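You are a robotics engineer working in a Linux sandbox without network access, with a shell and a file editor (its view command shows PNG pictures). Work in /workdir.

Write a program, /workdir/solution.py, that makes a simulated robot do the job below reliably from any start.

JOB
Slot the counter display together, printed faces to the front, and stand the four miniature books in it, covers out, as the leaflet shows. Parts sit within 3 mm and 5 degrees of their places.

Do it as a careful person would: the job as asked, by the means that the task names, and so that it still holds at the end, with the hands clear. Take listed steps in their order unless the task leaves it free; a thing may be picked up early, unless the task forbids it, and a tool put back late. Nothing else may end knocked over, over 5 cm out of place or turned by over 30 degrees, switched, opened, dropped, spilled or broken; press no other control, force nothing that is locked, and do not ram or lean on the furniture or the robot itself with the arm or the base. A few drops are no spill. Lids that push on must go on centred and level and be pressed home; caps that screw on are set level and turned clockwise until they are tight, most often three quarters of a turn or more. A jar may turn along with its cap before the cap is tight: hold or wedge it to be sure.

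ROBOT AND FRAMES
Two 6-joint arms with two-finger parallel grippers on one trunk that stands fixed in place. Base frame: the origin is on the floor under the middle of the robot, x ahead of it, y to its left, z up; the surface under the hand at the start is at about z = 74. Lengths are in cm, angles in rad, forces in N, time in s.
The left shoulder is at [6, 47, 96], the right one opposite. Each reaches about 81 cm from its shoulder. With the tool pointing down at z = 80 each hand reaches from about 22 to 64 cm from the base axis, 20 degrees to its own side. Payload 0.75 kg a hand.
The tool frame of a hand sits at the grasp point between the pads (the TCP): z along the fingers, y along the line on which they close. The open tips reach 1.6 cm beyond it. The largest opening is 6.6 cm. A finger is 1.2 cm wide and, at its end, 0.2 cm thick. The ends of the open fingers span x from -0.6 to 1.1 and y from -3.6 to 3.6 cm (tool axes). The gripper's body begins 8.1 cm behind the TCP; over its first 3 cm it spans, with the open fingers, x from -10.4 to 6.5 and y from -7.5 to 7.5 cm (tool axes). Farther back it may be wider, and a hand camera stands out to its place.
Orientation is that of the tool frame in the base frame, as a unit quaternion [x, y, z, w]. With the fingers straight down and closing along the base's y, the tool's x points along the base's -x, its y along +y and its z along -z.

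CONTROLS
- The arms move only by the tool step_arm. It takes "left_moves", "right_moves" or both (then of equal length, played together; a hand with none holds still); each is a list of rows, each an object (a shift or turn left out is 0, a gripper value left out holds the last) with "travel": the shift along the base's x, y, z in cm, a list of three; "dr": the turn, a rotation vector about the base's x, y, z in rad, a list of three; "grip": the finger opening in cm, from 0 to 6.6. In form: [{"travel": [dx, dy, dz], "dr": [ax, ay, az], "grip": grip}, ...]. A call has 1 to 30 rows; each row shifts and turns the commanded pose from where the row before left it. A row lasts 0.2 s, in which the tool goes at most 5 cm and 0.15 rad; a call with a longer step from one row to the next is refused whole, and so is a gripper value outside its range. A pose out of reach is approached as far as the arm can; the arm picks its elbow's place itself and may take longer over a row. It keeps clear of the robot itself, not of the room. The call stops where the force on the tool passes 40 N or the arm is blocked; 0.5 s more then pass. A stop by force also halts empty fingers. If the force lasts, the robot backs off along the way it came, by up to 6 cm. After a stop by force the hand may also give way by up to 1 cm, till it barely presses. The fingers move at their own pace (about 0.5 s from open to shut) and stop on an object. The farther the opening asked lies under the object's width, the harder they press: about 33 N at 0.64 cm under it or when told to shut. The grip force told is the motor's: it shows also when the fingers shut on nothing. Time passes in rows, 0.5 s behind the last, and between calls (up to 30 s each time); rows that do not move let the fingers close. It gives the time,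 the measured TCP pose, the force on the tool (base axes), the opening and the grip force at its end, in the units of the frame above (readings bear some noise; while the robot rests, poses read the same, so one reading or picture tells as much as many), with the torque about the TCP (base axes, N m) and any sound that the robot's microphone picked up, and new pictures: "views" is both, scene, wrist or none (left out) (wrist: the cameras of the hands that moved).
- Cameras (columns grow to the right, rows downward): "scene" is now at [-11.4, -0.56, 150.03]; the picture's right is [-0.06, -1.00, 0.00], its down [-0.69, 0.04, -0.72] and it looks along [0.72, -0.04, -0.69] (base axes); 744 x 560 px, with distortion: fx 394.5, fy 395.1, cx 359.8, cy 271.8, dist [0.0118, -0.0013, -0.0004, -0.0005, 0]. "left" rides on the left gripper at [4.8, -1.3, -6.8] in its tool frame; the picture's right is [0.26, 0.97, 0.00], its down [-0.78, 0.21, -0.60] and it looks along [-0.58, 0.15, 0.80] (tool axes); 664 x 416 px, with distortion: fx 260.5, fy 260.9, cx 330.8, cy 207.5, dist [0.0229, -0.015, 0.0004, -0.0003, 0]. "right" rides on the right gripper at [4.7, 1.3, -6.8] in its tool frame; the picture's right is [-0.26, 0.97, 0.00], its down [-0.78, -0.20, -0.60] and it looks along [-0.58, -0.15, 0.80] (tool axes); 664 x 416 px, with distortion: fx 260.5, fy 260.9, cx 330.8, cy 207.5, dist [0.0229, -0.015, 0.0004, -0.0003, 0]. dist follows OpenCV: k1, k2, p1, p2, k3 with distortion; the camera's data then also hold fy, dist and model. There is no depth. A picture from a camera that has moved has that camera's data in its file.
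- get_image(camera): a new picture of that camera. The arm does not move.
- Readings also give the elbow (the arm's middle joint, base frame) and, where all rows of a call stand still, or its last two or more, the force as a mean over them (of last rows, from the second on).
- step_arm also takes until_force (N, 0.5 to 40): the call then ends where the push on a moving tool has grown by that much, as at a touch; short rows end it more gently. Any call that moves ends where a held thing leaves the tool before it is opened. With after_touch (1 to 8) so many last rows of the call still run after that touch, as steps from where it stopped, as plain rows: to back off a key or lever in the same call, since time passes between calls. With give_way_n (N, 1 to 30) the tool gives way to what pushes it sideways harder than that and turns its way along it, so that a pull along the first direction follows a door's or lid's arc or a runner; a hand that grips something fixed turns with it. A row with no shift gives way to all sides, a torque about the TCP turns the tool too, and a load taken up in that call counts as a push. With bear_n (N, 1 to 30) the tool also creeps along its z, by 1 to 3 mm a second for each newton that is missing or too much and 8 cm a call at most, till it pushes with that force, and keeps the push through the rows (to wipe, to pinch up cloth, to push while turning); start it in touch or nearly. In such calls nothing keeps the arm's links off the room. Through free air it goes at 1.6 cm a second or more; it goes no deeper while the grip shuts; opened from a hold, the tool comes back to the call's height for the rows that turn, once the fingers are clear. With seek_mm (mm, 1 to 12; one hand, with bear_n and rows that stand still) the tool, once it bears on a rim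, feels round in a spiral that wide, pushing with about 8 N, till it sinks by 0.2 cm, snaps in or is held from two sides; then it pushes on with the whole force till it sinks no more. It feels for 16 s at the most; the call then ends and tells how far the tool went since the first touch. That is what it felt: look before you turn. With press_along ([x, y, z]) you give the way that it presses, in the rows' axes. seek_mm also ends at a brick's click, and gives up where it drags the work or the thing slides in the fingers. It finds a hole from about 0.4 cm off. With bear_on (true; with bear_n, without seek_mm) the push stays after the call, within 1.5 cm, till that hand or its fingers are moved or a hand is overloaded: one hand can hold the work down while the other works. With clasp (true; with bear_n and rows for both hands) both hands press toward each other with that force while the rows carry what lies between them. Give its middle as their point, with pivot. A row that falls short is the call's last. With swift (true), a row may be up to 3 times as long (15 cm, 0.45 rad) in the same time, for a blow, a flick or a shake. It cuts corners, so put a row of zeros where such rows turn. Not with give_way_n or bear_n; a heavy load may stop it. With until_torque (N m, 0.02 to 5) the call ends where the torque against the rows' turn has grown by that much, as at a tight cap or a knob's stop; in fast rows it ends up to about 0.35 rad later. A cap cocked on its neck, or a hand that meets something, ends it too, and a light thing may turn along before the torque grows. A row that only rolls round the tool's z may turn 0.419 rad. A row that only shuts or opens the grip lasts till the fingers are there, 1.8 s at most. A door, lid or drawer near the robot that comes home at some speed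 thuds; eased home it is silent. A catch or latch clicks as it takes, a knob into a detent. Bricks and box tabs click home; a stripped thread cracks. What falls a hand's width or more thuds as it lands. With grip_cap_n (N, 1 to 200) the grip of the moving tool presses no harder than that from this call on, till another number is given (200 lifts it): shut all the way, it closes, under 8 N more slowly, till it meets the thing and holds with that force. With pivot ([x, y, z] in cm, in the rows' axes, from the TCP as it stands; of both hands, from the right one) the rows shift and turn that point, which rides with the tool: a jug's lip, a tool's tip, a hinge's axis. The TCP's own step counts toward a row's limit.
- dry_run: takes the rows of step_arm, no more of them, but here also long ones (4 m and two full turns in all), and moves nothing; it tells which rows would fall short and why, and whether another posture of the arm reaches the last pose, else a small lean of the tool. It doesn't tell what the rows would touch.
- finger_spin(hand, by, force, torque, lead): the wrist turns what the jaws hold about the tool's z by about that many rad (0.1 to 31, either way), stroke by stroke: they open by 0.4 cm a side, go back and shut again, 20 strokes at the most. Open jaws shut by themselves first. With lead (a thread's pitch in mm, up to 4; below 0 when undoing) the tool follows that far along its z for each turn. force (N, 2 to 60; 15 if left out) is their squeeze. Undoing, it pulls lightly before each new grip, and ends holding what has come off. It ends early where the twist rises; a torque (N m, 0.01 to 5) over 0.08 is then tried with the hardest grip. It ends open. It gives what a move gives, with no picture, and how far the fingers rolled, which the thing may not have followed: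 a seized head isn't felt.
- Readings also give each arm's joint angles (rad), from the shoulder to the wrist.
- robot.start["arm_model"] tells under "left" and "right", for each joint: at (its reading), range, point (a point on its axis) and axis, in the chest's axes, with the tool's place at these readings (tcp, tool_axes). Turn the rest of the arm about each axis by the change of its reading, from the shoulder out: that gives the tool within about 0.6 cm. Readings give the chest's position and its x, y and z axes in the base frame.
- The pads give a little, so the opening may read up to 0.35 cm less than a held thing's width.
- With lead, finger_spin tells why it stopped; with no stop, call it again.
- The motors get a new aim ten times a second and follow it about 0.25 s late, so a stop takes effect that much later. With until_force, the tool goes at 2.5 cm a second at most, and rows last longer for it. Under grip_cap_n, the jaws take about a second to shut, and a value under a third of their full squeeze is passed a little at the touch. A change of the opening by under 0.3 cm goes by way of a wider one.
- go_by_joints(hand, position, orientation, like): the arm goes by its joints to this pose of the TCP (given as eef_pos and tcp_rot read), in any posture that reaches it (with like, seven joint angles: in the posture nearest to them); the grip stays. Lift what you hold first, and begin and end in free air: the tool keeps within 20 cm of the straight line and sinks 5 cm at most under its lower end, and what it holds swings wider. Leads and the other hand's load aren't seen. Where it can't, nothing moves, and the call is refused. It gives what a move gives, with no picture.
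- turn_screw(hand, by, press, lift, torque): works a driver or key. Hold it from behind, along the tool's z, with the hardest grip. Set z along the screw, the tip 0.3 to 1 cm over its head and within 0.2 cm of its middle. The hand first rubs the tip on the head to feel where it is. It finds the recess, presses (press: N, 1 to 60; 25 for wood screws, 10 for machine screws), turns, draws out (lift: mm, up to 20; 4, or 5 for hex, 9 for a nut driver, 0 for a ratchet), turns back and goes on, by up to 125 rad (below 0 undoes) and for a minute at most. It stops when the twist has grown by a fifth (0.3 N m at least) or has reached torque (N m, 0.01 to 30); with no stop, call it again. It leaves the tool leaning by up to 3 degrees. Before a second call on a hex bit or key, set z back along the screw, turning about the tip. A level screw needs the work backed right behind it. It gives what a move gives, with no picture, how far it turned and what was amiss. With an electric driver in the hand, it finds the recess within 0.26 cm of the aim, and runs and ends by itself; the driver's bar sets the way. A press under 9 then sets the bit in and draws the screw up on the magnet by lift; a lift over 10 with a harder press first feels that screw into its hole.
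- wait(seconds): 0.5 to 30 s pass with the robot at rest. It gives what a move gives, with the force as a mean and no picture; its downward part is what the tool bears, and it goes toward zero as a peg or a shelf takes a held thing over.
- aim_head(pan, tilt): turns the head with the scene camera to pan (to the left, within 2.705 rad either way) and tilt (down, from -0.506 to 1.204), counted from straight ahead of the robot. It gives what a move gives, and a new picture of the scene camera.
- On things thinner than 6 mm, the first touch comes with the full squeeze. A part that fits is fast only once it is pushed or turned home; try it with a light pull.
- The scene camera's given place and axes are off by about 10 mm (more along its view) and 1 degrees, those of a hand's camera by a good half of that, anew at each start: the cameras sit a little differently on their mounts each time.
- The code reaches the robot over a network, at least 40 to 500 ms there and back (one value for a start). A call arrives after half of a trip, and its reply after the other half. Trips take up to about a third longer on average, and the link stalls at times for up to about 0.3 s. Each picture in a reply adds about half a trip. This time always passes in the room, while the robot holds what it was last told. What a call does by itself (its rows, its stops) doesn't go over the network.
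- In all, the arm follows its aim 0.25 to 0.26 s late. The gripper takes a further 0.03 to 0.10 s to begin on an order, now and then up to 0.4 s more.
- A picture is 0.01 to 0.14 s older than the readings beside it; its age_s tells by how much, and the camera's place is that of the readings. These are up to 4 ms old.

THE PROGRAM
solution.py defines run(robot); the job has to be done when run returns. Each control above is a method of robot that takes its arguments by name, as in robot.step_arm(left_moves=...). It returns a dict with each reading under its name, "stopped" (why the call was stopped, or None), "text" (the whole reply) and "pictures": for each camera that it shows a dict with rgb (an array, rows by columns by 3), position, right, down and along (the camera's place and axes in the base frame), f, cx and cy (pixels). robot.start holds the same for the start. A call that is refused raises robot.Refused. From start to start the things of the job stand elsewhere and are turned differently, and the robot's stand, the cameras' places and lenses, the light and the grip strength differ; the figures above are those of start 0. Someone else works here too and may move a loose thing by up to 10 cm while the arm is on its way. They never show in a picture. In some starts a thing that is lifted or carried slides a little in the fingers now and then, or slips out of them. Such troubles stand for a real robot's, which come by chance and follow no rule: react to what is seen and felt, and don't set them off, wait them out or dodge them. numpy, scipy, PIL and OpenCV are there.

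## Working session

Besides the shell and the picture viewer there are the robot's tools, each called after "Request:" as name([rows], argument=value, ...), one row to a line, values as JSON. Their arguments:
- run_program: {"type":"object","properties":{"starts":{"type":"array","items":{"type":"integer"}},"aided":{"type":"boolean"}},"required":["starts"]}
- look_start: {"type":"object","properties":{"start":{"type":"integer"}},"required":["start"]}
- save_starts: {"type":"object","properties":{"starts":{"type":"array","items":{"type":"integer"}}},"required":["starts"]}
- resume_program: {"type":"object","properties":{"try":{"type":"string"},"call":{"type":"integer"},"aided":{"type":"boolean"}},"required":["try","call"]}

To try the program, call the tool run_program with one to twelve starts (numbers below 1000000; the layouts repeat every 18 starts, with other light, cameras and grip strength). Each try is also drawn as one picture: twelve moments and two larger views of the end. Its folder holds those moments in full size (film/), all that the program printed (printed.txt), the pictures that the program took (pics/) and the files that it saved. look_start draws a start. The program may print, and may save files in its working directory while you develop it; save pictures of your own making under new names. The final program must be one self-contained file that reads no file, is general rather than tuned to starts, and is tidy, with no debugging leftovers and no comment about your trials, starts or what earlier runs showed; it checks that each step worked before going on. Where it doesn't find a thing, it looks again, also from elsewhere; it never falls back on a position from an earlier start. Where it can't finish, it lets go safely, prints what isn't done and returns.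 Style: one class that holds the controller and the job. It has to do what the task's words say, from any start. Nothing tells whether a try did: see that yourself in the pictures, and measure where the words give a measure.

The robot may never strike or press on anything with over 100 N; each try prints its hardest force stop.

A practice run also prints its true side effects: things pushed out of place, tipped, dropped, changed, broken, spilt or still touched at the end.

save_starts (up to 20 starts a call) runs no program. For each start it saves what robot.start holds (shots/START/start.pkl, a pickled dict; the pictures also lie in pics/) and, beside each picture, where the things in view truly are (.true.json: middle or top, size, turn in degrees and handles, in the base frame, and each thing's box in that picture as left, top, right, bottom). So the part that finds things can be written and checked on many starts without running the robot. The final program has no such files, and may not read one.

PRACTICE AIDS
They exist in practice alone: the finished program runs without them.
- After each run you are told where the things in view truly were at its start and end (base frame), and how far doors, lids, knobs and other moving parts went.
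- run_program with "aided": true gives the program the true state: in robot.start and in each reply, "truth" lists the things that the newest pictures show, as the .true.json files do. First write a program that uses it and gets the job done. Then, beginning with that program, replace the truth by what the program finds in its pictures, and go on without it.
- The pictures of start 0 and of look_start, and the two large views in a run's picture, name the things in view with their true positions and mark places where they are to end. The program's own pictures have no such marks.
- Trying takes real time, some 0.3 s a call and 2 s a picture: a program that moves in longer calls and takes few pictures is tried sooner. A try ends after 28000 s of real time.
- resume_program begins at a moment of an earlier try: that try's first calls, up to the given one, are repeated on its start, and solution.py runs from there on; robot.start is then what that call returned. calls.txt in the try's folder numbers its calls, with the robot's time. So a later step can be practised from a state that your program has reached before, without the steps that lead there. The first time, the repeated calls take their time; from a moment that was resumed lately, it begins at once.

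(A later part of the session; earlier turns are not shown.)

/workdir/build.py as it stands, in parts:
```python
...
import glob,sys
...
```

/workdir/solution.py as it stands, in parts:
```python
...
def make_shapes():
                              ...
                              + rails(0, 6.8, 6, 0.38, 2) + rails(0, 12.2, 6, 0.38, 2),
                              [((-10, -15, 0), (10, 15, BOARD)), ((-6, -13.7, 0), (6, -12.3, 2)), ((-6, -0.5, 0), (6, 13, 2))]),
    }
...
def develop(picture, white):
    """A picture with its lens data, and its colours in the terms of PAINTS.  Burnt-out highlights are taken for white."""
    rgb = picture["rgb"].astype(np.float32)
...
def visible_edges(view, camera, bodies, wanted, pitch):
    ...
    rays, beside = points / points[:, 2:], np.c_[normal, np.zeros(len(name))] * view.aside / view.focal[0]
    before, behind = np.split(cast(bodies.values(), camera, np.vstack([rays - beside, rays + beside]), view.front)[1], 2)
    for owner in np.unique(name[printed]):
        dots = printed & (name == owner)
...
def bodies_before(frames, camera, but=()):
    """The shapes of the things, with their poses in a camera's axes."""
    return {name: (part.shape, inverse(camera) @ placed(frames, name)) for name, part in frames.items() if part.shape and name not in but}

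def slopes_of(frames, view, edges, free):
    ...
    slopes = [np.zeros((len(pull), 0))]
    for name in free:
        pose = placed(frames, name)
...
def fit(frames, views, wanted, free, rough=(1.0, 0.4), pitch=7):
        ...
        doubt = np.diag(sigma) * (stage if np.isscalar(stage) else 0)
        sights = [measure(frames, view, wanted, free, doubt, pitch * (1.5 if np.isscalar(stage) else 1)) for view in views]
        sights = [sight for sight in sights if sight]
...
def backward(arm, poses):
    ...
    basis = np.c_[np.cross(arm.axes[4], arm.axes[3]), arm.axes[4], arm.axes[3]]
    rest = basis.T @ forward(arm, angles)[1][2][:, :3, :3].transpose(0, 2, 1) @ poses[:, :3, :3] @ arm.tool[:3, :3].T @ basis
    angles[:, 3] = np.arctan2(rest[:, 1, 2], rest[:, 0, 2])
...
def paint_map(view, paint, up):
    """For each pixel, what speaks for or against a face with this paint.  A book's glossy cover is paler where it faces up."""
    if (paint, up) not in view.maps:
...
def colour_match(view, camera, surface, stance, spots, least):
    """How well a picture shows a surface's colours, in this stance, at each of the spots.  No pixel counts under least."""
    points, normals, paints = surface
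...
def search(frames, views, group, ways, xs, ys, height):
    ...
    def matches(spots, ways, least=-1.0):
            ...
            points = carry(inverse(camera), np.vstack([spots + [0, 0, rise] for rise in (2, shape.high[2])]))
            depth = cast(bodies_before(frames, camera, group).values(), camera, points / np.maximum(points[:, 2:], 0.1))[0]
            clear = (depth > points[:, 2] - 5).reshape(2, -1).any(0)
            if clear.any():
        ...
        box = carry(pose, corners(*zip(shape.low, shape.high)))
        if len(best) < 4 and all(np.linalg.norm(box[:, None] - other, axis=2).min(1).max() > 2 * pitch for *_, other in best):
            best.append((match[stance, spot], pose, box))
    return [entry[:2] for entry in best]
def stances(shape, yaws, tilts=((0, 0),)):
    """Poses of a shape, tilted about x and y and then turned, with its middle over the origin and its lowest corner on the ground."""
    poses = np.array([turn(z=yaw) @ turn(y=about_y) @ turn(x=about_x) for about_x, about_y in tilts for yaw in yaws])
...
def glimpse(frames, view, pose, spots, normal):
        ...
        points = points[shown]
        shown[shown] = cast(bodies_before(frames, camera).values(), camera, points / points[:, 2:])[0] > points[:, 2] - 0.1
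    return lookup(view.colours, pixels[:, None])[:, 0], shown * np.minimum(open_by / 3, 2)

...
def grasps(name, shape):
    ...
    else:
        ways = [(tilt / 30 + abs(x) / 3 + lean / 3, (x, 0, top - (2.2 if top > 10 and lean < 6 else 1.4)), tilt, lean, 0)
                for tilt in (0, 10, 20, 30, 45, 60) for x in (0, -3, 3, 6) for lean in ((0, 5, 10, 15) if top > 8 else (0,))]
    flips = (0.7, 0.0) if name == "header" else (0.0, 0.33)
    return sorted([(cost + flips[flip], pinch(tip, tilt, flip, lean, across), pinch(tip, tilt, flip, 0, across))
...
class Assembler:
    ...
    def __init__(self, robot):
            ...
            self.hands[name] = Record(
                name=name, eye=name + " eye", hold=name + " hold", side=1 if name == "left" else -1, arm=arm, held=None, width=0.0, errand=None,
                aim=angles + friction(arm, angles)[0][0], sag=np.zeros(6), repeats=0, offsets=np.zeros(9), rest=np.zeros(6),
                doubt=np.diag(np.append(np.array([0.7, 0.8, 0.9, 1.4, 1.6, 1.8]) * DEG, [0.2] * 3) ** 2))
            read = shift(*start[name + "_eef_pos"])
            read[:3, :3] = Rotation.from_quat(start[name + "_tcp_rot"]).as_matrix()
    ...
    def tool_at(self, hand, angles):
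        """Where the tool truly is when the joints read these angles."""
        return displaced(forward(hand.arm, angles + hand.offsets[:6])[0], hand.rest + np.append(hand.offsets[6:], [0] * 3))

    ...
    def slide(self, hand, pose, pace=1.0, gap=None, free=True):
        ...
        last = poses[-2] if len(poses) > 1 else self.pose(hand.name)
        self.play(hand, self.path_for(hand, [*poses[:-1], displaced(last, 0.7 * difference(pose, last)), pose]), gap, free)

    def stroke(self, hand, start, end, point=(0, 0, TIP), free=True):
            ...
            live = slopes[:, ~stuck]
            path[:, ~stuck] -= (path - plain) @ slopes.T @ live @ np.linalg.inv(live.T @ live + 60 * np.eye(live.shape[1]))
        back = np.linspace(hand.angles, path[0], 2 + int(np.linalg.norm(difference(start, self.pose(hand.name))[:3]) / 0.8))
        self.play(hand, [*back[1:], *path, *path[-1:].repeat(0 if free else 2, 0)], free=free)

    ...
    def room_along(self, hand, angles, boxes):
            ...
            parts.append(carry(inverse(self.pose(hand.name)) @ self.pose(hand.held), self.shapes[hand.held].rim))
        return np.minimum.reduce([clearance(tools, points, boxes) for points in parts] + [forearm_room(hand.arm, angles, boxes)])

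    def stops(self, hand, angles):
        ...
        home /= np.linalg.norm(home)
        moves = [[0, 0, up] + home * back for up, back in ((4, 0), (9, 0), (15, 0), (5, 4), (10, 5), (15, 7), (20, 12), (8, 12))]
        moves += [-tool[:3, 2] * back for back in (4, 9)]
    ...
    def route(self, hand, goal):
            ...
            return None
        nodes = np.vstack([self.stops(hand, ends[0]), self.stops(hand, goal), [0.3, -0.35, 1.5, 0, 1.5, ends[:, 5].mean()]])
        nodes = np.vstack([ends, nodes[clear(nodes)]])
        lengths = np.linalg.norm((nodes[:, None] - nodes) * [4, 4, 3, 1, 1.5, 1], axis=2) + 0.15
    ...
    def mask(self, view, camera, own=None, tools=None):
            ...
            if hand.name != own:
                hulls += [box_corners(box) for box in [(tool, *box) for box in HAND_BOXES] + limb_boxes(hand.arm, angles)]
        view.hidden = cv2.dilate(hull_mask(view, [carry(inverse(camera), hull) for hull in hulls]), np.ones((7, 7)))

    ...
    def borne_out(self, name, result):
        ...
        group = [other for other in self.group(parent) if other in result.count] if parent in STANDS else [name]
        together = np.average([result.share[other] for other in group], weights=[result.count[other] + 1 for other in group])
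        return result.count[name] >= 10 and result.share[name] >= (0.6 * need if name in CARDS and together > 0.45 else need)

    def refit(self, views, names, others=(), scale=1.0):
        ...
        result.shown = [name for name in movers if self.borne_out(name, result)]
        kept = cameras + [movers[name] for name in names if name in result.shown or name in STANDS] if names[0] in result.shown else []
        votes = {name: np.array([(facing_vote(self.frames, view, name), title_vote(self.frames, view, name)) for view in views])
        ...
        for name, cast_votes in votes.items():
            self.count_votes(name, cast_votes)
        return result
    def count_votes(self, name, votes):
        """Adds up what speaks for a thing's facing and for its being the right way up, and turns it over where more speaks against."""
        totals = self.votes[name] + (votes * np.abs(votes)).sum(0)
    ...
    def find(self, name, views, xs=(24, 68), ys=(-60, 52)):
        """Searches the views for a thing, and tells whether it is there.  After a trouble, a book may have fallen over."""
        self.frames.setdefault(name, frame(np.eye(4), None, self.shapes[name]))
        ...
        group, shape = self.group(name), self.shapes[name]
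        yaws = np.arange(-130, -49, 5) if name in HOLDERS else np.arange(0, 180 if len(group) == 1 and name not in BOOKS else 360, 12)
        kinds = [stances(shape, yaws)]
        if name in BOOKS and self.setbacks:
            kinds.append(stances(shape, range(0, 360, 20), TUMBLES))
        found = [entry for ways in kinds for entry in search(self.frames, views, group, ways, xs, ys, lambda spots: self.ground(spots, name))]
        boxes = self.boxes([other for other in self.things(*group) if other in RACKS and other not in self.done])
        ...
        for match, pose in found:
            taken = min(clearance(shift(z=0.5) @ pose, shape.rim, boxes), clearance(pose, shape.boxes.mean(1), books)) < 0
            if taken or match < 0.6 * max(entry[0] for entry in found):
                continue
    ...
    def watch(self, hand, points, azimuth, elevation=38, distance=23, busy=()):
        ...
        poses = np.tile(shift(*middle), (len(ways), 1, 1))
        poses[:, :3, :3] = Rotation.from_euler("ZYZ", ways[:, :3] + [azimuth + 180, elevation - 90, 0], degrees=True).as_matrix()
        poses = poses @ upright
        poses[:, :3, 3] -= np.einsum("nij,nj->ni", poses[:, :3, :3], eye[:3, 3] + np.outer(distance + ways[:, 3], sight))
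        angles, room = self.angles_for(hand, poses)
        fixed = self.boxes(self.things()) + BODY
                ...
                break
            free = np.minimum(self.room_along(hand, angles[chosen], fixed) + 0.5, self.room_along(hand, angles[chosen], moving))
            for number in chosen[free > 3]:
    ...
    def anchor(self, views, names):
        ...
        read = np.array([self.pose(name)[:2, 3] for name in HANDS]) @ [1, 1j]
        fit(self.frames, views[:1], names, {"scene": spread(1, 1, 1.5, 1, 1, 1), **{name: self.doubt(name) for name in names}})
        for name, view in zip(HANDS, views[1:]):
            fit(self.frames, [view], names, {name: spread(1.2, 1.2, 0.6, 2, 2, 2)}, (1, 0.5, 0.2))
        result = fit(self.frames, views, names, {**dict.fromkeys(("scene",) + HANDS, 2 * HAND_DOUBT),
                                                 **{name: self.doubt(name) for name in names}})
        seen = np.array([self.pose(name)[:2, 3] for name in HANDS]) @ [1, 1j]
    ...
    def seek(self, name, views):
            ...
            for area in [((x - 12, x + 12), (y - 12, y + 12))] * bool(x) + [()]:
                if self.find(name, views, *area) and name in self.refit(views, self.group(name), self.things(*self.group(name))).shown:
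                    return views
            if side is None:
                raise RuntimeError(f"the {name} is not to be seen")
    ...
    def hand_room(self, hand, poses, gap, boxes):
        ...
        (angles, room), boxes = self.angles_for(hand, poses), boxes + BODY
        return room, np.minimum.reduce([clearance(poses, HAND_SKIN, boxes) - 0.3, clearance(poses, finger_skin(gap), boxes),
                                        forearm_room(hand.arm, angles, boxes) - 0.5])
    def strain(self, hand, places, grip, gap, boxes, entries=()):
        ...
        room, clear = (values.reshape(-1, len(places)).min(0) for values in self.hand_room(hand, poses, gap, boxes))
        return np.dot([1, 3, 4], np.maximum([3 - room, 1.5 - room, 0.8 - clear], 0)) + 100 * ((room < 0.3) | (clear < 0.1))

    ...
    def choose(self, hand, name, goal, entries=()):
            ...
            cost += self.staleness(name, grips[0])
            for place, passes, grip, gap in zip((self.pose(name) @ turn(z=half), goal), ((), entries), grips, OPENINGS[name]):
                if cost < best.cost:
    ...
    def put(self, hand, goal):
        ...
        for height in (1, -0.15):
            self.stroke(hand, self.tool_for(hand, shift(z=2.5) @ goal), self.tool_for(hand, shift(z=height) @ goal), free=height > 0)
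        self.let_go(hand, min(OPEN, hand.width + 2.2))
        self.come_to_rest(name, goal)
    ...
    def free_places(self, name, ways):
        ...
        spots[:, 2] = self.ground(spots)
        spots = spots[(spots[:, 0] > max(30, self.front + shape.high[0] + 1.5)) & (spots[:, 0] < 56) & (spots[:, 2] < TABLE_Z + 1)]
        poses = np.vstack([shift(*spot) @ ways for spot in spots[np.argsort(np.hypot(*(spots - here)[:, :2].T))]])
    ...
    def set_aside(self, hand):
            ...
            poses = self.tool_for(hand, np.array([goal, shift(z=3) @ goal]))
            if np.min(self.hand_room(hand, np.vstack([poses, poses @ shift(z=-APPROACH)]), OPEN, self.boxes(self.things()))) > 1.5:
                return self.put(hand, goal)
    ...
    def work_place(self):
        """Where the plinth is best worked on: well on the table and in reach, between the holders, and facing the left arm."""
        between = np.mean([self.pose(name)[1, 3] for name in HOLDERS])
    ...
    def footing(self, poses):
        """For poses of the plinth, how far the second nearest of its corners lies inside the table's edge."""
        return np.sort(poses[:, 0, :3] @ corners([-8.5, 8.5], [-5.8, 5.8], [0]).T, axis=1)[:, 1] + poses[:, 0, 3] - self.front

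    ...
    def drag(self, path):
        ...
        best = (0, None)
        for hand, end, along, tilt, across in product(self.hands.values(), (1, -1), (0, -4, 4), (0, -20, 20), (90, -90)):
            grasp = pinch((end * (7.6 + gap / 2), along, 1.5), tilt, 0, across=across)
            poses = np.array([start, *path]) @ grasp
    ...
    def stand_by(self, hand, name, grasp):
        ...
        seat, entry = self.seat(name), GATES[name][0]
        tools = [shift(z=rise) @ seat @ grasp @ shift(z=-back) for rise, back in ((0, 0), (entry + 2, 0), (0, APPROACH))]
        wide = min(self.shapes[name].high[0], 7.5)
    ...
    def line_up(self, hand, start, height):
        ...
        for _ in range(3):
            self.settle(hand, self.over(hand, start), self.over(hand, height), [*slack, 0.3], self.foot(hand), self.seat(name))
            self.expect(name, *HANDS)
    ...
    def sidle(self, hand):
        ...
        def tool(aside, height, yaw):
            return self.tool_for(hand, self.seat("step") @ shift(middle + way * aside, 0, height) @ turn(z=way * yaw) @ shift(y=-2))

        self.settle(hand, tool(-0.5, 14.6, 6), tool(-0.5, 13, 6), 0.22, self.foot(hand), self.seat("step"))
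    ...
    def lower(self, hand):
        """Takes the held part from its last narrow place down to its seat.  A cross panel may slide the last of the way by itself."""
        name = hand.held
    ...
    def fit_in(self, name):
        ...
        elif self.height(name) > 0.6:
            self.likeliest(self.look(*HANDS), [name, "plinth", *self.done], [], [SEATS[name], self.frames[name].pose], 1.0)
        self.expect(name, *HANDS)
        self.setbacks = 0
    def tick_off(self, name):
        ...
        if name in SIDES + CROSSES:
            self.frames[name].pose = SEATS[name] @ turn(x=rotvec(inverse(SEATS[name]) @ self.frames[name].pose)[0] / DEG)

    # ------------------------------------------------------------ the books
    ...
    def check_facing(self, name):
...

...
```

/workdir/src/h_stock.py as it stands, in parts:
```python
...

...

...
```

View /workdir/tmp/a.png

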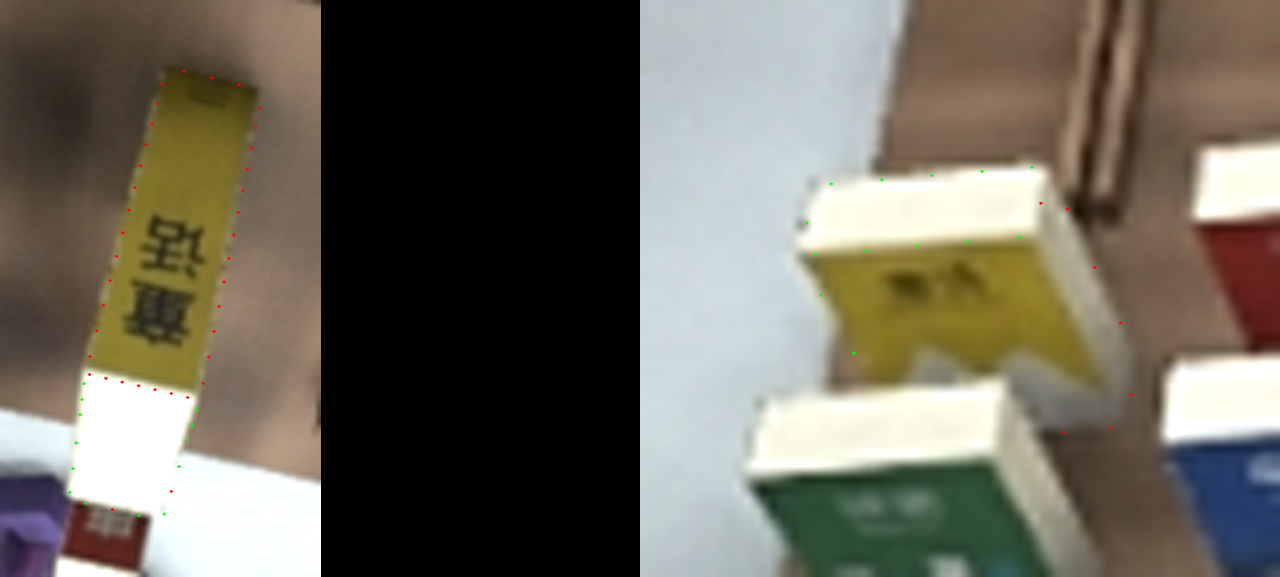

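```bash
cd /workdir; python3 - <<'E'
from ed import *
sub('h','''        A held part that shows poorly may have slid or, in free air, swung between the fingertips."""''','''        A held part that shows poorly may have slid or, in free air, swung between
        the fingertips.  A book whose spine is not yet known may face the other way."""''')
sub('h','''        return self.likeliest(views, names, others, poses, 0.7 * (root in HANDS))''','''        if root in BOOKS and self.votes[name][0] < 0.5:
            poses.append(poses[0] @ turn(z=180))
        return self.likeliest(views, names, others, poses, 0.7 * (root in HANDS))''')
E
cat > t66.py <<'E'
from t60 import *
m,f=mock_of('032_start139',86)
for k,p in f.before.items(): m.frames[k]=p
m.setbacks=0; m.done=list(ORDER[:7]); m.votes['yellow']=np.array([0,9.])
m.look=lambda *c:f.views
m.refit=lambda *a,**k:Assembler.refit(m,*a,**k)
print(yaw_of(m.pose('yellow')),Assembler.inspect(m,'yellow','left','scene'),yaw_of(m.pose('yellow')),m.votes['yellow'])
E
python3 t66.py; sed -n 12,60p mock.py
```

```text
95.82737503086153 None 95.82737503086153 [0. 9.]
    return fr
import collections; T=collections.Counter()
class Mock(Assembler):
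    def __init__(s,n):
        d=pickle.load(open(f'/workdir/shots/{n}/start.pkl','rb'))
        super().__init__(Record(start=d,Refused=ValueError,wait=lambda **k:None)); s.rows=0; s.pics=0; s.out=[]
        s.frames.update(truth_frames(json.load(open(f'/workdir/shots/{n}/pics/000_scene.true.json'))['things']))
        s.votes={k:np.array([9.,9.]) for k in s.votes}; s.front=22.5 if n in(7,9) else 32.5 if n in(1,4,8,10,11,14) else 27.5
        for h in s.hands.values():
            v=develop(d['pictures'][h.name],np.ones(3)); s.lenses[h.name]=Record(size=v.size,focal=v.focal,centre=v.centre,dist=v.dist)
            s.play(h,s.angles_for(h,shift(32,38*h.side,101)@turn(z=-62*h.side)@turn(y=-33)@DOWN)[0])
    def note(s,r):
        if r: super().note(r)
    def play(s,h,path,gap=None,free=True):
        s.rows+=len(path)+3; h.angles=path[-1]; h.gap=h.gap if gap is None else gap; s.frames[h.name].pose=s.tool_at(h,h.angles)[0]
    def send(s,h,aims,gap=None): s.rows+=len(aims)+2
    def stroke(s,h,start,end,*a,**k):
        s.play(h,s.path_for(h,[start,*line(start,end,.28)]))
    def route(s,*a):
        t=time.time(); r=super().route(*a); T['route']+=time.time()-t; return r
    def turn_book(s,n): s.out.append('TURN'); super().turn_book(n)
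    def put(s,h,g):
        s.out.append('put %s %.0f'%((g[:2,3]-s.pose(h.held)[:2,3]).round(),yaw_of(g))); super().put(h,g)
    def expect(s,name,*c):
        s.inspect(name); s.pics+=len(c)
        if s.frames[name].parent=='plinth': s.frames[name].pose=SEATS[name]
    def likeliest(s,*a): pass
    def look(s,*a): pass
    def set_gap(s,h,g): h.gap=g if g>0 else h.width if s.width>2.4 else s.width
    def inspect(s,name,*c,**k):
        s.width=2.3 if name=='plinth' else 4 if name=='step' else 5.6 if name in BOOKS else .25; return True
    def choose(s,hand,name,*a,**k):
        t=time.time(); g=super().choose(hand,name,*a,**k); T['choose']+=time.time()-t; return g
    def take(s,hand,name,g):
        s.out.append('%s:%.1f t%.0f'%(name[:4],g.cost,np.arccos(-g.taking[2,2])/DEG)); super().take(hand,name,g)
    def drag(s,path):
        y=yaw_of(s.pose('plinth')); super().drag(path); s.out.append('drag %.0f r%.1f'%(wrap(yaw_of(s.pose('plinth'))-y),s.plinth_room(path).min())+' f%.1f'%s.footing(path).min())
if __name__=='__main__':
    import traceback
    for n in map(int,sys.argv[2:] or range(18)):
        m=Mock(n); t=time.time()
        try: exec(sys.argv[1])
        except RuntimeError as e: m.out.append('FAIL %s @%s'%(e,[f.name for f in traceback.extract_tb(e.__traceback__)][2:]))
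        print(n,m.pose('plinth')[:2,3],'%.0fs %dp %.0fcpu'%(m.rows*.2,m.pics,time.time()-t),' | '.join(m.out))
```

```bash
cd /workdir; sed -i 's/^m.refit=.*/m.likeliest=lambda *a:Assembler.likeliest(m,*a)/' t66.py; python3 t66.py; W=200 ./lg2 032_start145 "header" | tail -8; W=220 ./lg2 032_start147 "step" | head -30
```

```text
95.82737503086153 True -84.26429059366983 [ 2.44 10.32]
[456 980s] END middle fault .02 true [.08 -.06 .] yaw -1 tilt 0
[456 980s] END lip fault .03 true [.08 -.08 -.] yaw -1 tilt 0
[456 980s] END header fault .11 true [.23 -.01 .] yaw -1 tilt 0
[456 980s] END red fault .05 true [.06 -.03 -.] yaw 0 tilt 0
[456 980s] END green fault .04 true [.03 -.02 -.] yaw 0 tilt 0
[456 980s] END yellow fault .10 true [.03 -.12 -.] yaw 0 tilt 0
[456 980s] END blue fault .12 true [-.14 -.14 -.] yaw 0 tilt 0
!! The display is assembled and the books are in it.
[10 13s] step [31.96 -16.56 73.99] 94 err [.17 .04 -.01] 179.6 
[10 13s] red [43.96 10.81 74.8] 72 err [.26 .01 -.] .7 [.02 9.]
[10 13s] green [36.81 19.92 74.8] -94 err [.21 .12 .] -.6 [.9 9.6]
[10 13s] yellow [43.32 19.51 74.8] -94 err [.22 .11 .] -.9 [1.2 9.37]
[10 13s] blue [36.23 10.52 74.8] -93 err [.23 .13 .] -.2 [.53 9.3]
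[10 13s] TAKE step cost .0 tilt 0 across 4.0 up [. 0 1.]
[13 38s] fit#2 right+scene step 100/0.98 moved [-.07 -.07 -.02 .01 -.01 .16] err [.24 -.03 -.02] 179.8 2.9s
[14 43s] stroke r miss [-.06 -.06 .04] rot [-.4 0 .4]
[16 43s] fit#3 right+scene step 113/0.94 moved [.12 -.04 -.01 .01 -.02 -.19] err [.27 .09 -.03] 179.6 3.2s
[17 50s] THRUST r miss [.04 -.07 -.06] rot [. -.3 .2]
[18 52s] gap right .0 -> 3.87
[19 54s] PUT step [40.27 -43.89 74.8] -77 up [0 0 1.]
[23 66s] fit#4 right+scene step 108/0.90 moved [.01 -.02 -.05 .13 .49 .5] err [.22 0 -.06] 180.0 1.9s
[24 71s] stroke r miss [.02 -.08 .05] rot [.3 .1 .]
[25 75s] THRUST r miss [-.07 0 .08] rot [. .2 -.6]
[27 77s] gap right 6.2 -> 6.18
[28 80s] DRAG [48.98 -12.06] -24 to [36. -8.98]
[31 87s] fit#5 right+scene plinth 390/0.78 moved [.06 -.03 0 0 0 .19] err [.32 -.02 .01] .3 .4s
[32 92s] stroke r miss [.09 -.03 .09] rot [.3 .5 .1]
[34 92s] fit#6 right+scene plinth 434/0.81 moved [.04 .01 0 . 0 .07] err [.36 -.02 .01] .3 .4s
[35 98s] THRUST r miss [-.03 .06 -.04] rot [0 0 .2]
[36 99s] gap right .0 -> 2.26
[40 115s] gap right 2.7 -> 2.69
[43 117s] fit#7 right+scene plinth 354/0.79 moved [-.16 -.3 0 . 0 1.69] err [.28 -.14 .] -.3 5.6s
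[43 117s] == checkpoint plinth
[44 128s] TAKE left side cost 1.2 tilt 30 across .3 up [0 .05 1.]
[45 132s] reckon left [. 0 . 5. -3. .]
[47 132s] fit#8 left+scene left side 130/0.63 moved [.06 .15 -.01 -.17 .01 .54] err [.39 .25 -.01] -.8 5.3s
[48 138s] stroke l miss [-.24 .19 .05] rot [-.3 -.3 -.3]
[50 138s] fit#9 left+scene left side 129/0.59 moved [-.05 -.03 0 -.3 0 .08] err [.34 .27 -.01] -.7 4.4s
```

```bash
cd /workdir; ./build.py; cp solution.py tmp/before_wrap.py; cat > wrap1.py <<'E'
from ed import *
def brk(f,a,b,indent):
    "break between a and b"
    sub(f,a+' '+b,a+'\n'+' '*indent+b)
def doc(f,old,first,rest,indent):
    sub(f,'"""'+old+'"""','"""'+first+('\n\n'+' '*indent+rest if rest else '')+'"""')
brk('a','((-6, -13.7, 0), (6, -12.3, 2)),','((-6, -0.5, 0)',31)
doc('b',"A picture with its lens data, and its colours in the terms of PAINTS.  Burnt-out highlights are taken for white.","A picture with its lens data, and its colours in the terms of PAINTS.","Burnt-out highlights are taken for white.",4)
sub('b','''    before, behind = np.split(cast(bodies.values(), camera, np.vstack([rays - beside, rays + beside]), view.front)[1], 2)
''','''    colours = cast(bodies.values(), camera, np.vstack([rays - beside, rays + beside]), view.front)[1]
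    before, behind = np.split(colours, 2)
''')
brk('c','inverse(camera) @ placed(frames, name))','for name, part in frames.items() if part.shape',12)
brk('c','(1.5 if np.isscalar(stage) else 1))','for view in views]',18)
sub('d','''    rest = basis.T @ forward(arm, angles)[1][2][:, :3, :3].transpose(0, 2, 1) @''','''    forearm = forward(arm, angles)[1][2][:, :3, :3]
    rest = basis.T @ forearm.transpose(0, 2, 1) @''')
doc('e',"For each pixel, what speaks for or against a face with this paint.  A book's glossy cover is paler where it faces up.","For each pixel, what speaks for or against a face with this paint.","A book's glossy cover is paler where it faces up.",4)
doc('e',"How well a picture shows a surface's colours, in this stance, at each of the spots.  No pixel counts under least.","How well a picture shows a surface's colours, in this stance, at each of the spots.","No pixel counts under least.",4)
sub('e','''            depth = cast(bodies_before(frames, camera, group).values(), camera, points / np.maximum(points[:, 2:], 0.1))[0]
''','''            rays = points / np.maximum(points[:, 2:], 0.1)
            depth = cast(bodies_before(frames, camera, group).values(), camera, rays)[0]
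''')
sub('e','''        if len(best) < 4 and all(np.linalg.norm(box[:, None] - other, axis=2).min(1).max() > 2 * pitch for *_, other in best):
''','''        apart = (np.linalg.norm(box[:, None] - other, axis=2).min(1).max() > 2 * pitch for *_, other in best)
        if len(best) < 4 and all(apart):
''')
doc('e',"Poses of a shape, tilted about x and y and then turned, with its middle over the origin and its lowest corner on the ground.","Poses of a shape that is tilted about x and y and then turned.","Its middle is over the origin and its lowest corner on the ground.",4)
sub('e','''        shown[shown] = cast(bodies_before(frames, camera).values(), camera, points / points[:, 2:])[0] > points[:, 2] - 0.1
''','''        depth = cast(bodies_before(frames, camera).values(), camera, points / points[:, 2:])[0]
        shown[shown] = depth > points[:, 2] - 0.1
''')
sub('f','''        ways = [(tilt / 30 + abs(x) / 3 + lean / 3, (x, 0, top - (2.2 if top > 10 and lean < 6 else 1.4)), tilt, lean, 0)
                for tilt in (0, 10, 20, 30, 45, 60) for x in (0, -3, 3, 6) for lean in ((0, 5, 10, 15) if top > 8 else (0,))]
''','''        depths = {lean: 2.2 if top > 10 and lean < 6 else 1.4 for lean in ((0, 5, 10, 15) if top > 8 else (0,))}
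        ways = [(tilt / 30 + abs(x) / 3 + lean / 3, (x, 0, top - depth), tilt, lean, 0)
                for tilt in (0, 10, 20, 30, 45, 60) for x in (0, -3, 3, 6) for lean, depth in depths.items()]
''')
between('g','''                name=name, eye=''','''                doubt=np.diag''','''                name=name, eye=name + " eye", hold=name + " hold", side=1 if name == "left" else -1, arm=arm,
                held=None, width=0.0, errand=None, aim=angles + friction(arm, angles)[0][0],
                sag=np.zeros(6), repeats=0, offsets=np.zeros(9), rest=np.zeros(6),
''')
sub('g','''        return displaced(forward(hand.arm, angles + hand.offsets[:6])[0], hand.rest +''','''        tools = forward(hand.arm, angles + hand.offsets[:6])[0]
        return displaced(tools, hand.rest +''')
sub('g','''        self.play(hand, self.path_for(hand, [*poses[:-1], displaced(last, 0.7 * difference(pose, last)), pose]), gap, free)
''','''        poses = [*poses[:-1], displaced(last, 0.7 * difference(pose, last)), pose]
        self.play(hand, self.path_for(hand, poses), gap, free)
''')
sub('g','''            path[:, ~stuck] -= (path - plain) @ slopes.T @ live @ np.linalg.inv(live.T @ live + 60 * np.eye(live.shape[1]))
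        back = np.linspace(hand.angles, path[0], 2 + int(np.linalg.norm(difference(start, self.pose(hand.name))[:3]) / 0.8))
''','''            damped = np.linalg.inv(live.T @ live + 60 * np.eye(live.shape[1]))
            path[:, ~stuck] -= (path - plain) @ slopes.T @ live @ damped
        away = np.linalg.norm(difference(start, self.pose(hand.name))[:3])
        back = np.linspace(hand.angles, path[0], 2 + int(away / 0.8))
''')
sub('g','''        return np.minimum.reduce([clearance(tools, points, boxes) for points in parts] + [forearm_room(hand.arm, angles, boxes)])
''','''        rooms = [clearance(tools, points, boxes) for points in parts]
        return np.minimum.reduce(rooms + [forearm_room(hand.arm, angles, boxes)])
''')
brk('g','[[0, 0, up] + home * back','for up, back in',17)
sub('g','''        nodes = np.vstack([self.stops(hand, ends[0]), self.stops(hand, goal), [0.3, -0.35, 1.5, 0, 1.5, ends[:, 5].mean()]])
''','''        drawn_in = [0.3, -0.35, 1.5, 0, 1.5, ends[:, 5].mean()]
        nodes = np.vstack([self.stops(hand, ends[0]), self.stops(hand, goal), drawn_in])
''')
sub('g','''                hulls += [box_corners(box) for box in [(tool, *box) for box in HAND_BOXES] + limb_boxes(hand.arm, angles)]
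''','''                hulls += map(box_corners, [(tool, *box) for box in HAND_BOXES] + limb_boxes(hand.arm, angles))
''')
sub('g','''        together = np.average([result.share[other] for other in group], weights=[result.count[other] + 1 for other in group])
        return result.count[name] >= 10 and result.share[name] >= (0.6 * need if name in CARDS and together > 0.45 else need)
''','''        weights = [result.count[other] + 1 for other in group]
        vouched = name in CARDS and np.average([result.share[other] for other in group], weights=weights) > 0.45
        return result.count[name] >= 10 and result.share[name] >= (0.6 * need if vouched else need)
''')
between('g','''        kept = cameras + [''','''        for name in free:''','''        kept = []
        if names[0] in result.shown:
            kept = cameras + [movers[name] for name in names if name in result.shown or name in STANDS]
        loose = [name for name in result.shown if kept and name in self.votes and self.frames[name].parent is None]
        votes = {name: [(facing_vote(self.frames, view, name), title_vote(self.frames, view, name)) for view in views]
                 for name in loose if name in BOOKS or not self.done}
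''')
sub('g','self.count_votes(name, cast_votes)','self.count_votes(name, np.array(cast_votes))')
doc('g',"Adds up what speaks for a thing's facing and for its being the right way up, and turns it over where more speaks against.","Adds up what speaks for a thing's facing and for its being the right way up.","Where more speaks against, its record is turned round or over.",8)
doc('g',"Searches the views for a thing, and tells whether it is there.  After a trouble, a book may have fallen over.","Searches the views for a thing, and tells whether it is there.","After a trouble, a book may have fallen over.",8)
sub('g','''        yaws = np.arange(-130, -49, 5) if name in HOLDERS else np.arange(0, 180 if len(group) == 1 and name not in BOOKS else 360, 12)
''','''        symmetric = len(group) == 1 and name not in BOOKS
        yaws = np.arange(-130, -49, 5) if name in HOLDERS else np.arange(0, 180 if symmetric else 360, 12)
''')
brk('g','found = [entry for ways in kinds','for entry in search(',17)
sub('g','''            taken = min(clearance(shift(z=0.5) @ pose, shape.rim, boxes), clearance(pose, shape.boxes.mean(1), books)) < 0
            if taken or''','''            room = min(clearance(shift(z=0.5) @ pose, shape.rim, boxes), clearance(pose, shape.boxes.mean(1), books))
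            if room < 0 or''')
sub('g','''        poses[:, :3, :3] = Rotation.from_euler("ZYZ", ways[:, :3] + [azimuth + 180, elevation - 90, 0], degrees=True).as_matrix()
''','''        turns = Rotation.from_euler("ZYZ", ways[:, :3] + [azimuth + 180, elevation - 90, 0], degrees=True)
        poses[:, :3, :3] = turns.as_matrix()
''')
sub('g','''        poses[:, :3, 3] -= np.einsum("nij,nj->ni", poses[:, :3, :3], eye[:3, 3] + np.outer(distance + ways[:, 3], sight))
''','''        targets = eye[:3, 3] + np.outer(distance + ways[:, 3], sight)
        poses[:, :3, 3] -= np.einsum("nij,nj->ni", poses[:, :3, :3], targets)
''')
brk('g','self.room_along(hand, angles[chosen], fixed) + 0.5,','self.room_along(hand, angles[chosen], moving))',30)
sub('h','''        fit(self.frames, views[:1], names, {"scene": spread(1, 1, 1.5, 1, 1, 1), **{name: self.doubt(name) for name in names}})
''','''        doubts = {name: self.doubt(name) for name in names}
        fit(self.frames, views[:1], names, {"scene": spread(1, 1, 1.5, 1, 1, 1), **doubts})
''')
sub('h','''2 * HAND_DOUBT),
                                                 **{name: self.doubt(name) for name in names}})''','''2 * HAND_DOUBT), **doubts})''')
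sub('h','''                if self.find(name, views, *area) and name in self.refit(views, self.group(name), self.things(*self.group(name))).shown:
                    return views
''','''                if self.find(name, views, *area):
                    if name in self.refit(views, self.group(name), self.things(*self.group(name))).shown:
                        return views
''')
brk('i','clearance(poses, HAND_SKIN, boxes) - 0.3,','clearance(poses, finger_skin(gap), boxes),',40)
sub('i','''        return np.dot([1, 3, 4], np.maximum([3 - room, 1.5 - room, 0.8 - clear], 0)) + 100 *''','''        lacks = np.maximum([3 - room, 1.5 - room, 0.8 - clear], 0)
        return np.dot([1, 3, 4], lacks) + 100 *''')
sub('i','''            for place, passes, grip, gap in zip((self.pose(name) @ turn(z=half), goal), ((), entries)''','''            places = self.pose(name) @ turn(z=half), goal
            for place, passes, grip, gap in zip(places, ((), entries)''')
sub('i','''            self.stroke(hand, self.tool_for(hand, shift(z=2.5) @ goal), self.tool_for(hand, shift(z=height) @ goal), free=height > 0)
''','''            start, end = (self.tool_for(hand, shift(z=rise) @ goal) for rise in (2.5, height))
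            self.stroke(hand, start, end, free=height > 0)
''')
sub('i','''        spots = spots[(spots[:, 0] > max(30, self.front + shape.high[0] + 1.5)) & (spots''','''        nearest = max(30, self.front + shape.high[0] + 1.5)
        spots = spots[(spots[:, 0] > nearest) & (spots''')
sub('i','''            if np.min(self.hand_room(hand, np.vstack([poses, poses @ shift(z=-APPROACH)]), OPEN,''','''            poses = np.vstack([poses, poses @ shift(z=-APPROACH)])
            if np.min(self.hand_room(hand, poses, OPEN,''')
doc('i',"Where the plinth is best worked on: well on the table and in reach, between the holders, and facing the left arm.","Where the plinth is best worked on.","That is well on the table and in reach, between the holders, and facing the left arm.",8)
sub('i','''        return np.sort(poses[:, 0, :3] @ corners([-8.5, 8.5], [-5.8, 5.8], [0]).T, axis=1)[:, 1] + poses''','''        ahead = poses[:, 0, :3] @ corners([-8.5, 8.5], [-5.8, 5.8], [0]).T
        return np.sort(ahead, axis=1)[:, 1] + poses''')
sub('i','''        for hand, end, along, tilt, across in product(self.hands.values(), (1, -1), (0, -4, 4), (0, -20, 20), (90, -90)):
''','''        ways = product(self.hands.values(), (1, -1), (0, -4, 4), (0, -20, 20), (90, -90))
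        for hand, end, along, tilt, across in ways:
''')
brk('j','seat @ grasp @ shift(z=-back)','for rise, back in',17)
brk('j','self.over(hand, start), self.over(hand, height),','[*slack, 0.3]',24)
sub('j','''            return self.tool_for(hand, self.seat("step") @ shift(middle + way * aside, 0, height) @ turn(z=way * yaw) @ shift(y=-2))
''','''            place = shift(middle + way * aside, 0, height) @ turn(z=way * yaw) @ shift(y=-2)
            return self.tool_for(hand, self.seat("step") @ place)
''')
doc('j',"Takes the held part from its last narrow place down to its seat.  A cross panel may slide the last of the way by itself.","Takes the held part from its last narrow place down to its seat.","A cross panel may slide the last of the way by itself.",8)
sub('j','''            self.likeliest(self.look(*HANDS), [name, "plinth", *self.done], [], [SEATS[name], self.frames[name].pose], 1.0)
''','''            landings = [SEATS[name], self.frames[name].pose]
            self.likeliest(self.look(*HANDS), [name, "plinth", *self.done], [], landings, 1.0)
''')
sub('j','''            self.frames[name].pose = SEATS[name] @ turn(x=rotvec(inverse(SEATS[name]) @ self.frames[name].pose)[0] / DEG)
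''','''            lean = rotvec(inverse(SEATS[name]) @ self.frames[name].pose)[0] / DEG
            self.frames[name].pose = SEATS[name] @ turn(x=lean)
''')
doc('k',"Looks at a book's narrow sides till it is plain which of them is the spine, and at which end that has its title.","Looks at a book's narrow sides till it is plain which is the spine, and at which end that has its title.","",8)
sub('k','''                row[able] = 3 * (1 - down[able]) + self.strain(hand, places[able], grip, self.span(name, grip)[1], boxes)
''','''                gap = self.span(name, grip)[1]
                row[able] = 3 * (1 - down[able]) + self.strain(hand, places[able], grip, gap, boxes)
''')
sub('k','''usual)).min(0) + 100 * (goals[:, 2, 2] < 0.9)
''','''usual)).min(0)
        onward += 100 * (goals[:, 2, 2] < 0.9)
''')
doc('k',"The book that is easiest to put in, the left ones first.  Where none can be as it stands or lies, one is turned.","The book that is easiest to put in, the left ones first.","Where none can be put in as it stands or lies, one is turned.",8)
sub('l','''                self.let_go(hand, OPENINGS[hand.held][1], "plinth" if hand.held in CARDS and self.entering(hand.held) else None)
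''','''                slotted = hand.held in CARDS and self.entering(hand.held)
                self.let_go(hand, OPENINGS[hand.held][1], "plinth" if slotted else None)
''')
E
python3 mock.py "m.assemble(); m.withdraw()" 0 3 7 > tmp/mock_before.txt 2>&1 &
sleep 3; python3 wrap1.py; ./build.py; awk 'length>120{print FILENAME":"FNR": "$0}' src/*.py; python3 mock.py "m.assemble(); m.withdraw()" 0 3 7 > tmp/mock_after.txt 2>&1; wait; cat tmp/mock_before.txt tmp/mock_after.txt; python3 t66.py; wc -l solution.py
```

```text
0 [36.  -6.1] 506s 190p 4cpu step:0.0 t0 | put [  6. -28.] -87 | drag 40 r3.0 f4.4 | left:1.2 t30 | righ:1.2 t30 | step:0.7 t0 | back:1.5 t30 | midd:0.0 t0 | lip:2.2 t0 | head:0.0 t0 | red:2.0 t35 | yell:2.1 t35 | gree:2.0 t35 | blue:2.0 t35
3 [36. -9.] 537s 196p 6cpu step:0.0 t0 | put [  8. -27.] -77 | drag -124 r2.0 f4.4 | left:1.2 t30 | righ:1.6 t40 | step:0.7 t0 | back:0.0 t0 | midd:0.0 t0 | lip:2.2 t0 | head:0.0 t0 | yell:2.0 t35 | gree:1.6 t35 | blue:2.0 t35 | TURN | red:2.3 t0 | put [-0. -0.] 140 | red:2.0 t35
7 [36.  -6.1] 490s 190p 5cpu step:0.0 t0 | put [  4. -28.] -80 | drag -34 r3.7 f9.4 | left:1.2 t30 | righ:1.2 t30 | step:0.7 t0 | back:0.3 t10 | midd:0.0 t0 | lip:2.2 t0 | head:0.0 t0 | red:2.0 t35 | yell:2.0 t35 | gree:2.0 t35 | blue:2.1 t35
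0 [36.  -6.1] 506s 190p 4cpu step:0.0 t0 | put [  6. -28.] -87 | drag 40 r3.0 f4.4 | left:1.2 t30 | righ:1.2 t30 | step:0.7 t0 | back:1.5 t30 | midd:0.0 t0 | lip:2.2 t0 | head:0.0 t0 | red:2.0 t35 | yell:2.1 t35 | gree:2.0 t35 | blue:2.0 t35
3 [36. -9.] 537s 196p 7cpu step:0.0 t0 | put [  8. -27.] -77 | drag -124 r2.0 f4.4 | left:1.2 t30 | righ:1.6 t40 | step:0.7 t0 | back:0.0 t0 | midd:0.0 t0 | lip:2.2 t0 | head:0.0 t0 | yell:2.0 t35 | gree:1.6 t35 | blue:2.0 t35 | TURN | red:2.3 t0 | put [-0. -0.] 140 | red:2.0 t35
7 [36.  -6.1] 490s 190p 4cpu step:0.0 t0 | put [  4. -28.] -80 | drag -34 r3.7 f9.4 | left:1.2 t30 | righ:1.2 t30 | step:0.7 t0 | back:0.3 t10 | midd:0.0 t0 | lip:2.2 t0 | head:0.0 t0 | red:2.0 t35 | yell:2.0 t35 | gree:2.0 t35 | blue:2.1 t35
95.82737503086153 True -84.26429059366983 [ 2.44 10.32]
2272 solution.py
```

```bash
cd /workdir; cat > lint.py <<'E'
import ast,builtins,symtable,re
s=open('/workdir/solution.py').read(); top=symtable.symtable(s,'s','exec')
G={x.get_name() for x in top.get_symbols() if x.is_assigned() or x.is_imported() or x.is_namespace()}
def walk(t):
    for x in t.get_symbols():
        if x.is_global() and x.is_referenced() and x.get_name() not in G and not hasattr(builtins,x.get_name()): print('undefined',t.get_name(),x.get_name())
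    for c in t.get_children(): walk(c)
walk(top)
T=ast.parse(s)
for n in sorted(G|{f.name for f in ast.walk(T) if isinstance(f,ast.FunctionDef)}):
    if len(re.findall(r'\b%s\b'%n,s))<2: print('unused',n)
for f in ast.walk(T):
    if isinstance(f,ast.FunctionDef):
        st={n.id for n in ast.walk(f) if isinstance(n,ast.Name) and isinstance(n.ctx,ast.Store)}|{a.arg for a in f.args.args}
        ld={n.id for n in ast.walk(f) if isinstance(n,ast.Name) and isinstance(n.ctx,ast.Load)}
        if st-ld-{'_','self'}: print('unused local',f.name,st-ld)
E
python3 lint.py; cp -r src tmp/src_v12; cp solution.py tmp/final_v12.py
```

```text
unused __init__
unused local finger_scores {'edges'}
unused local plinth_path {'y'}
```

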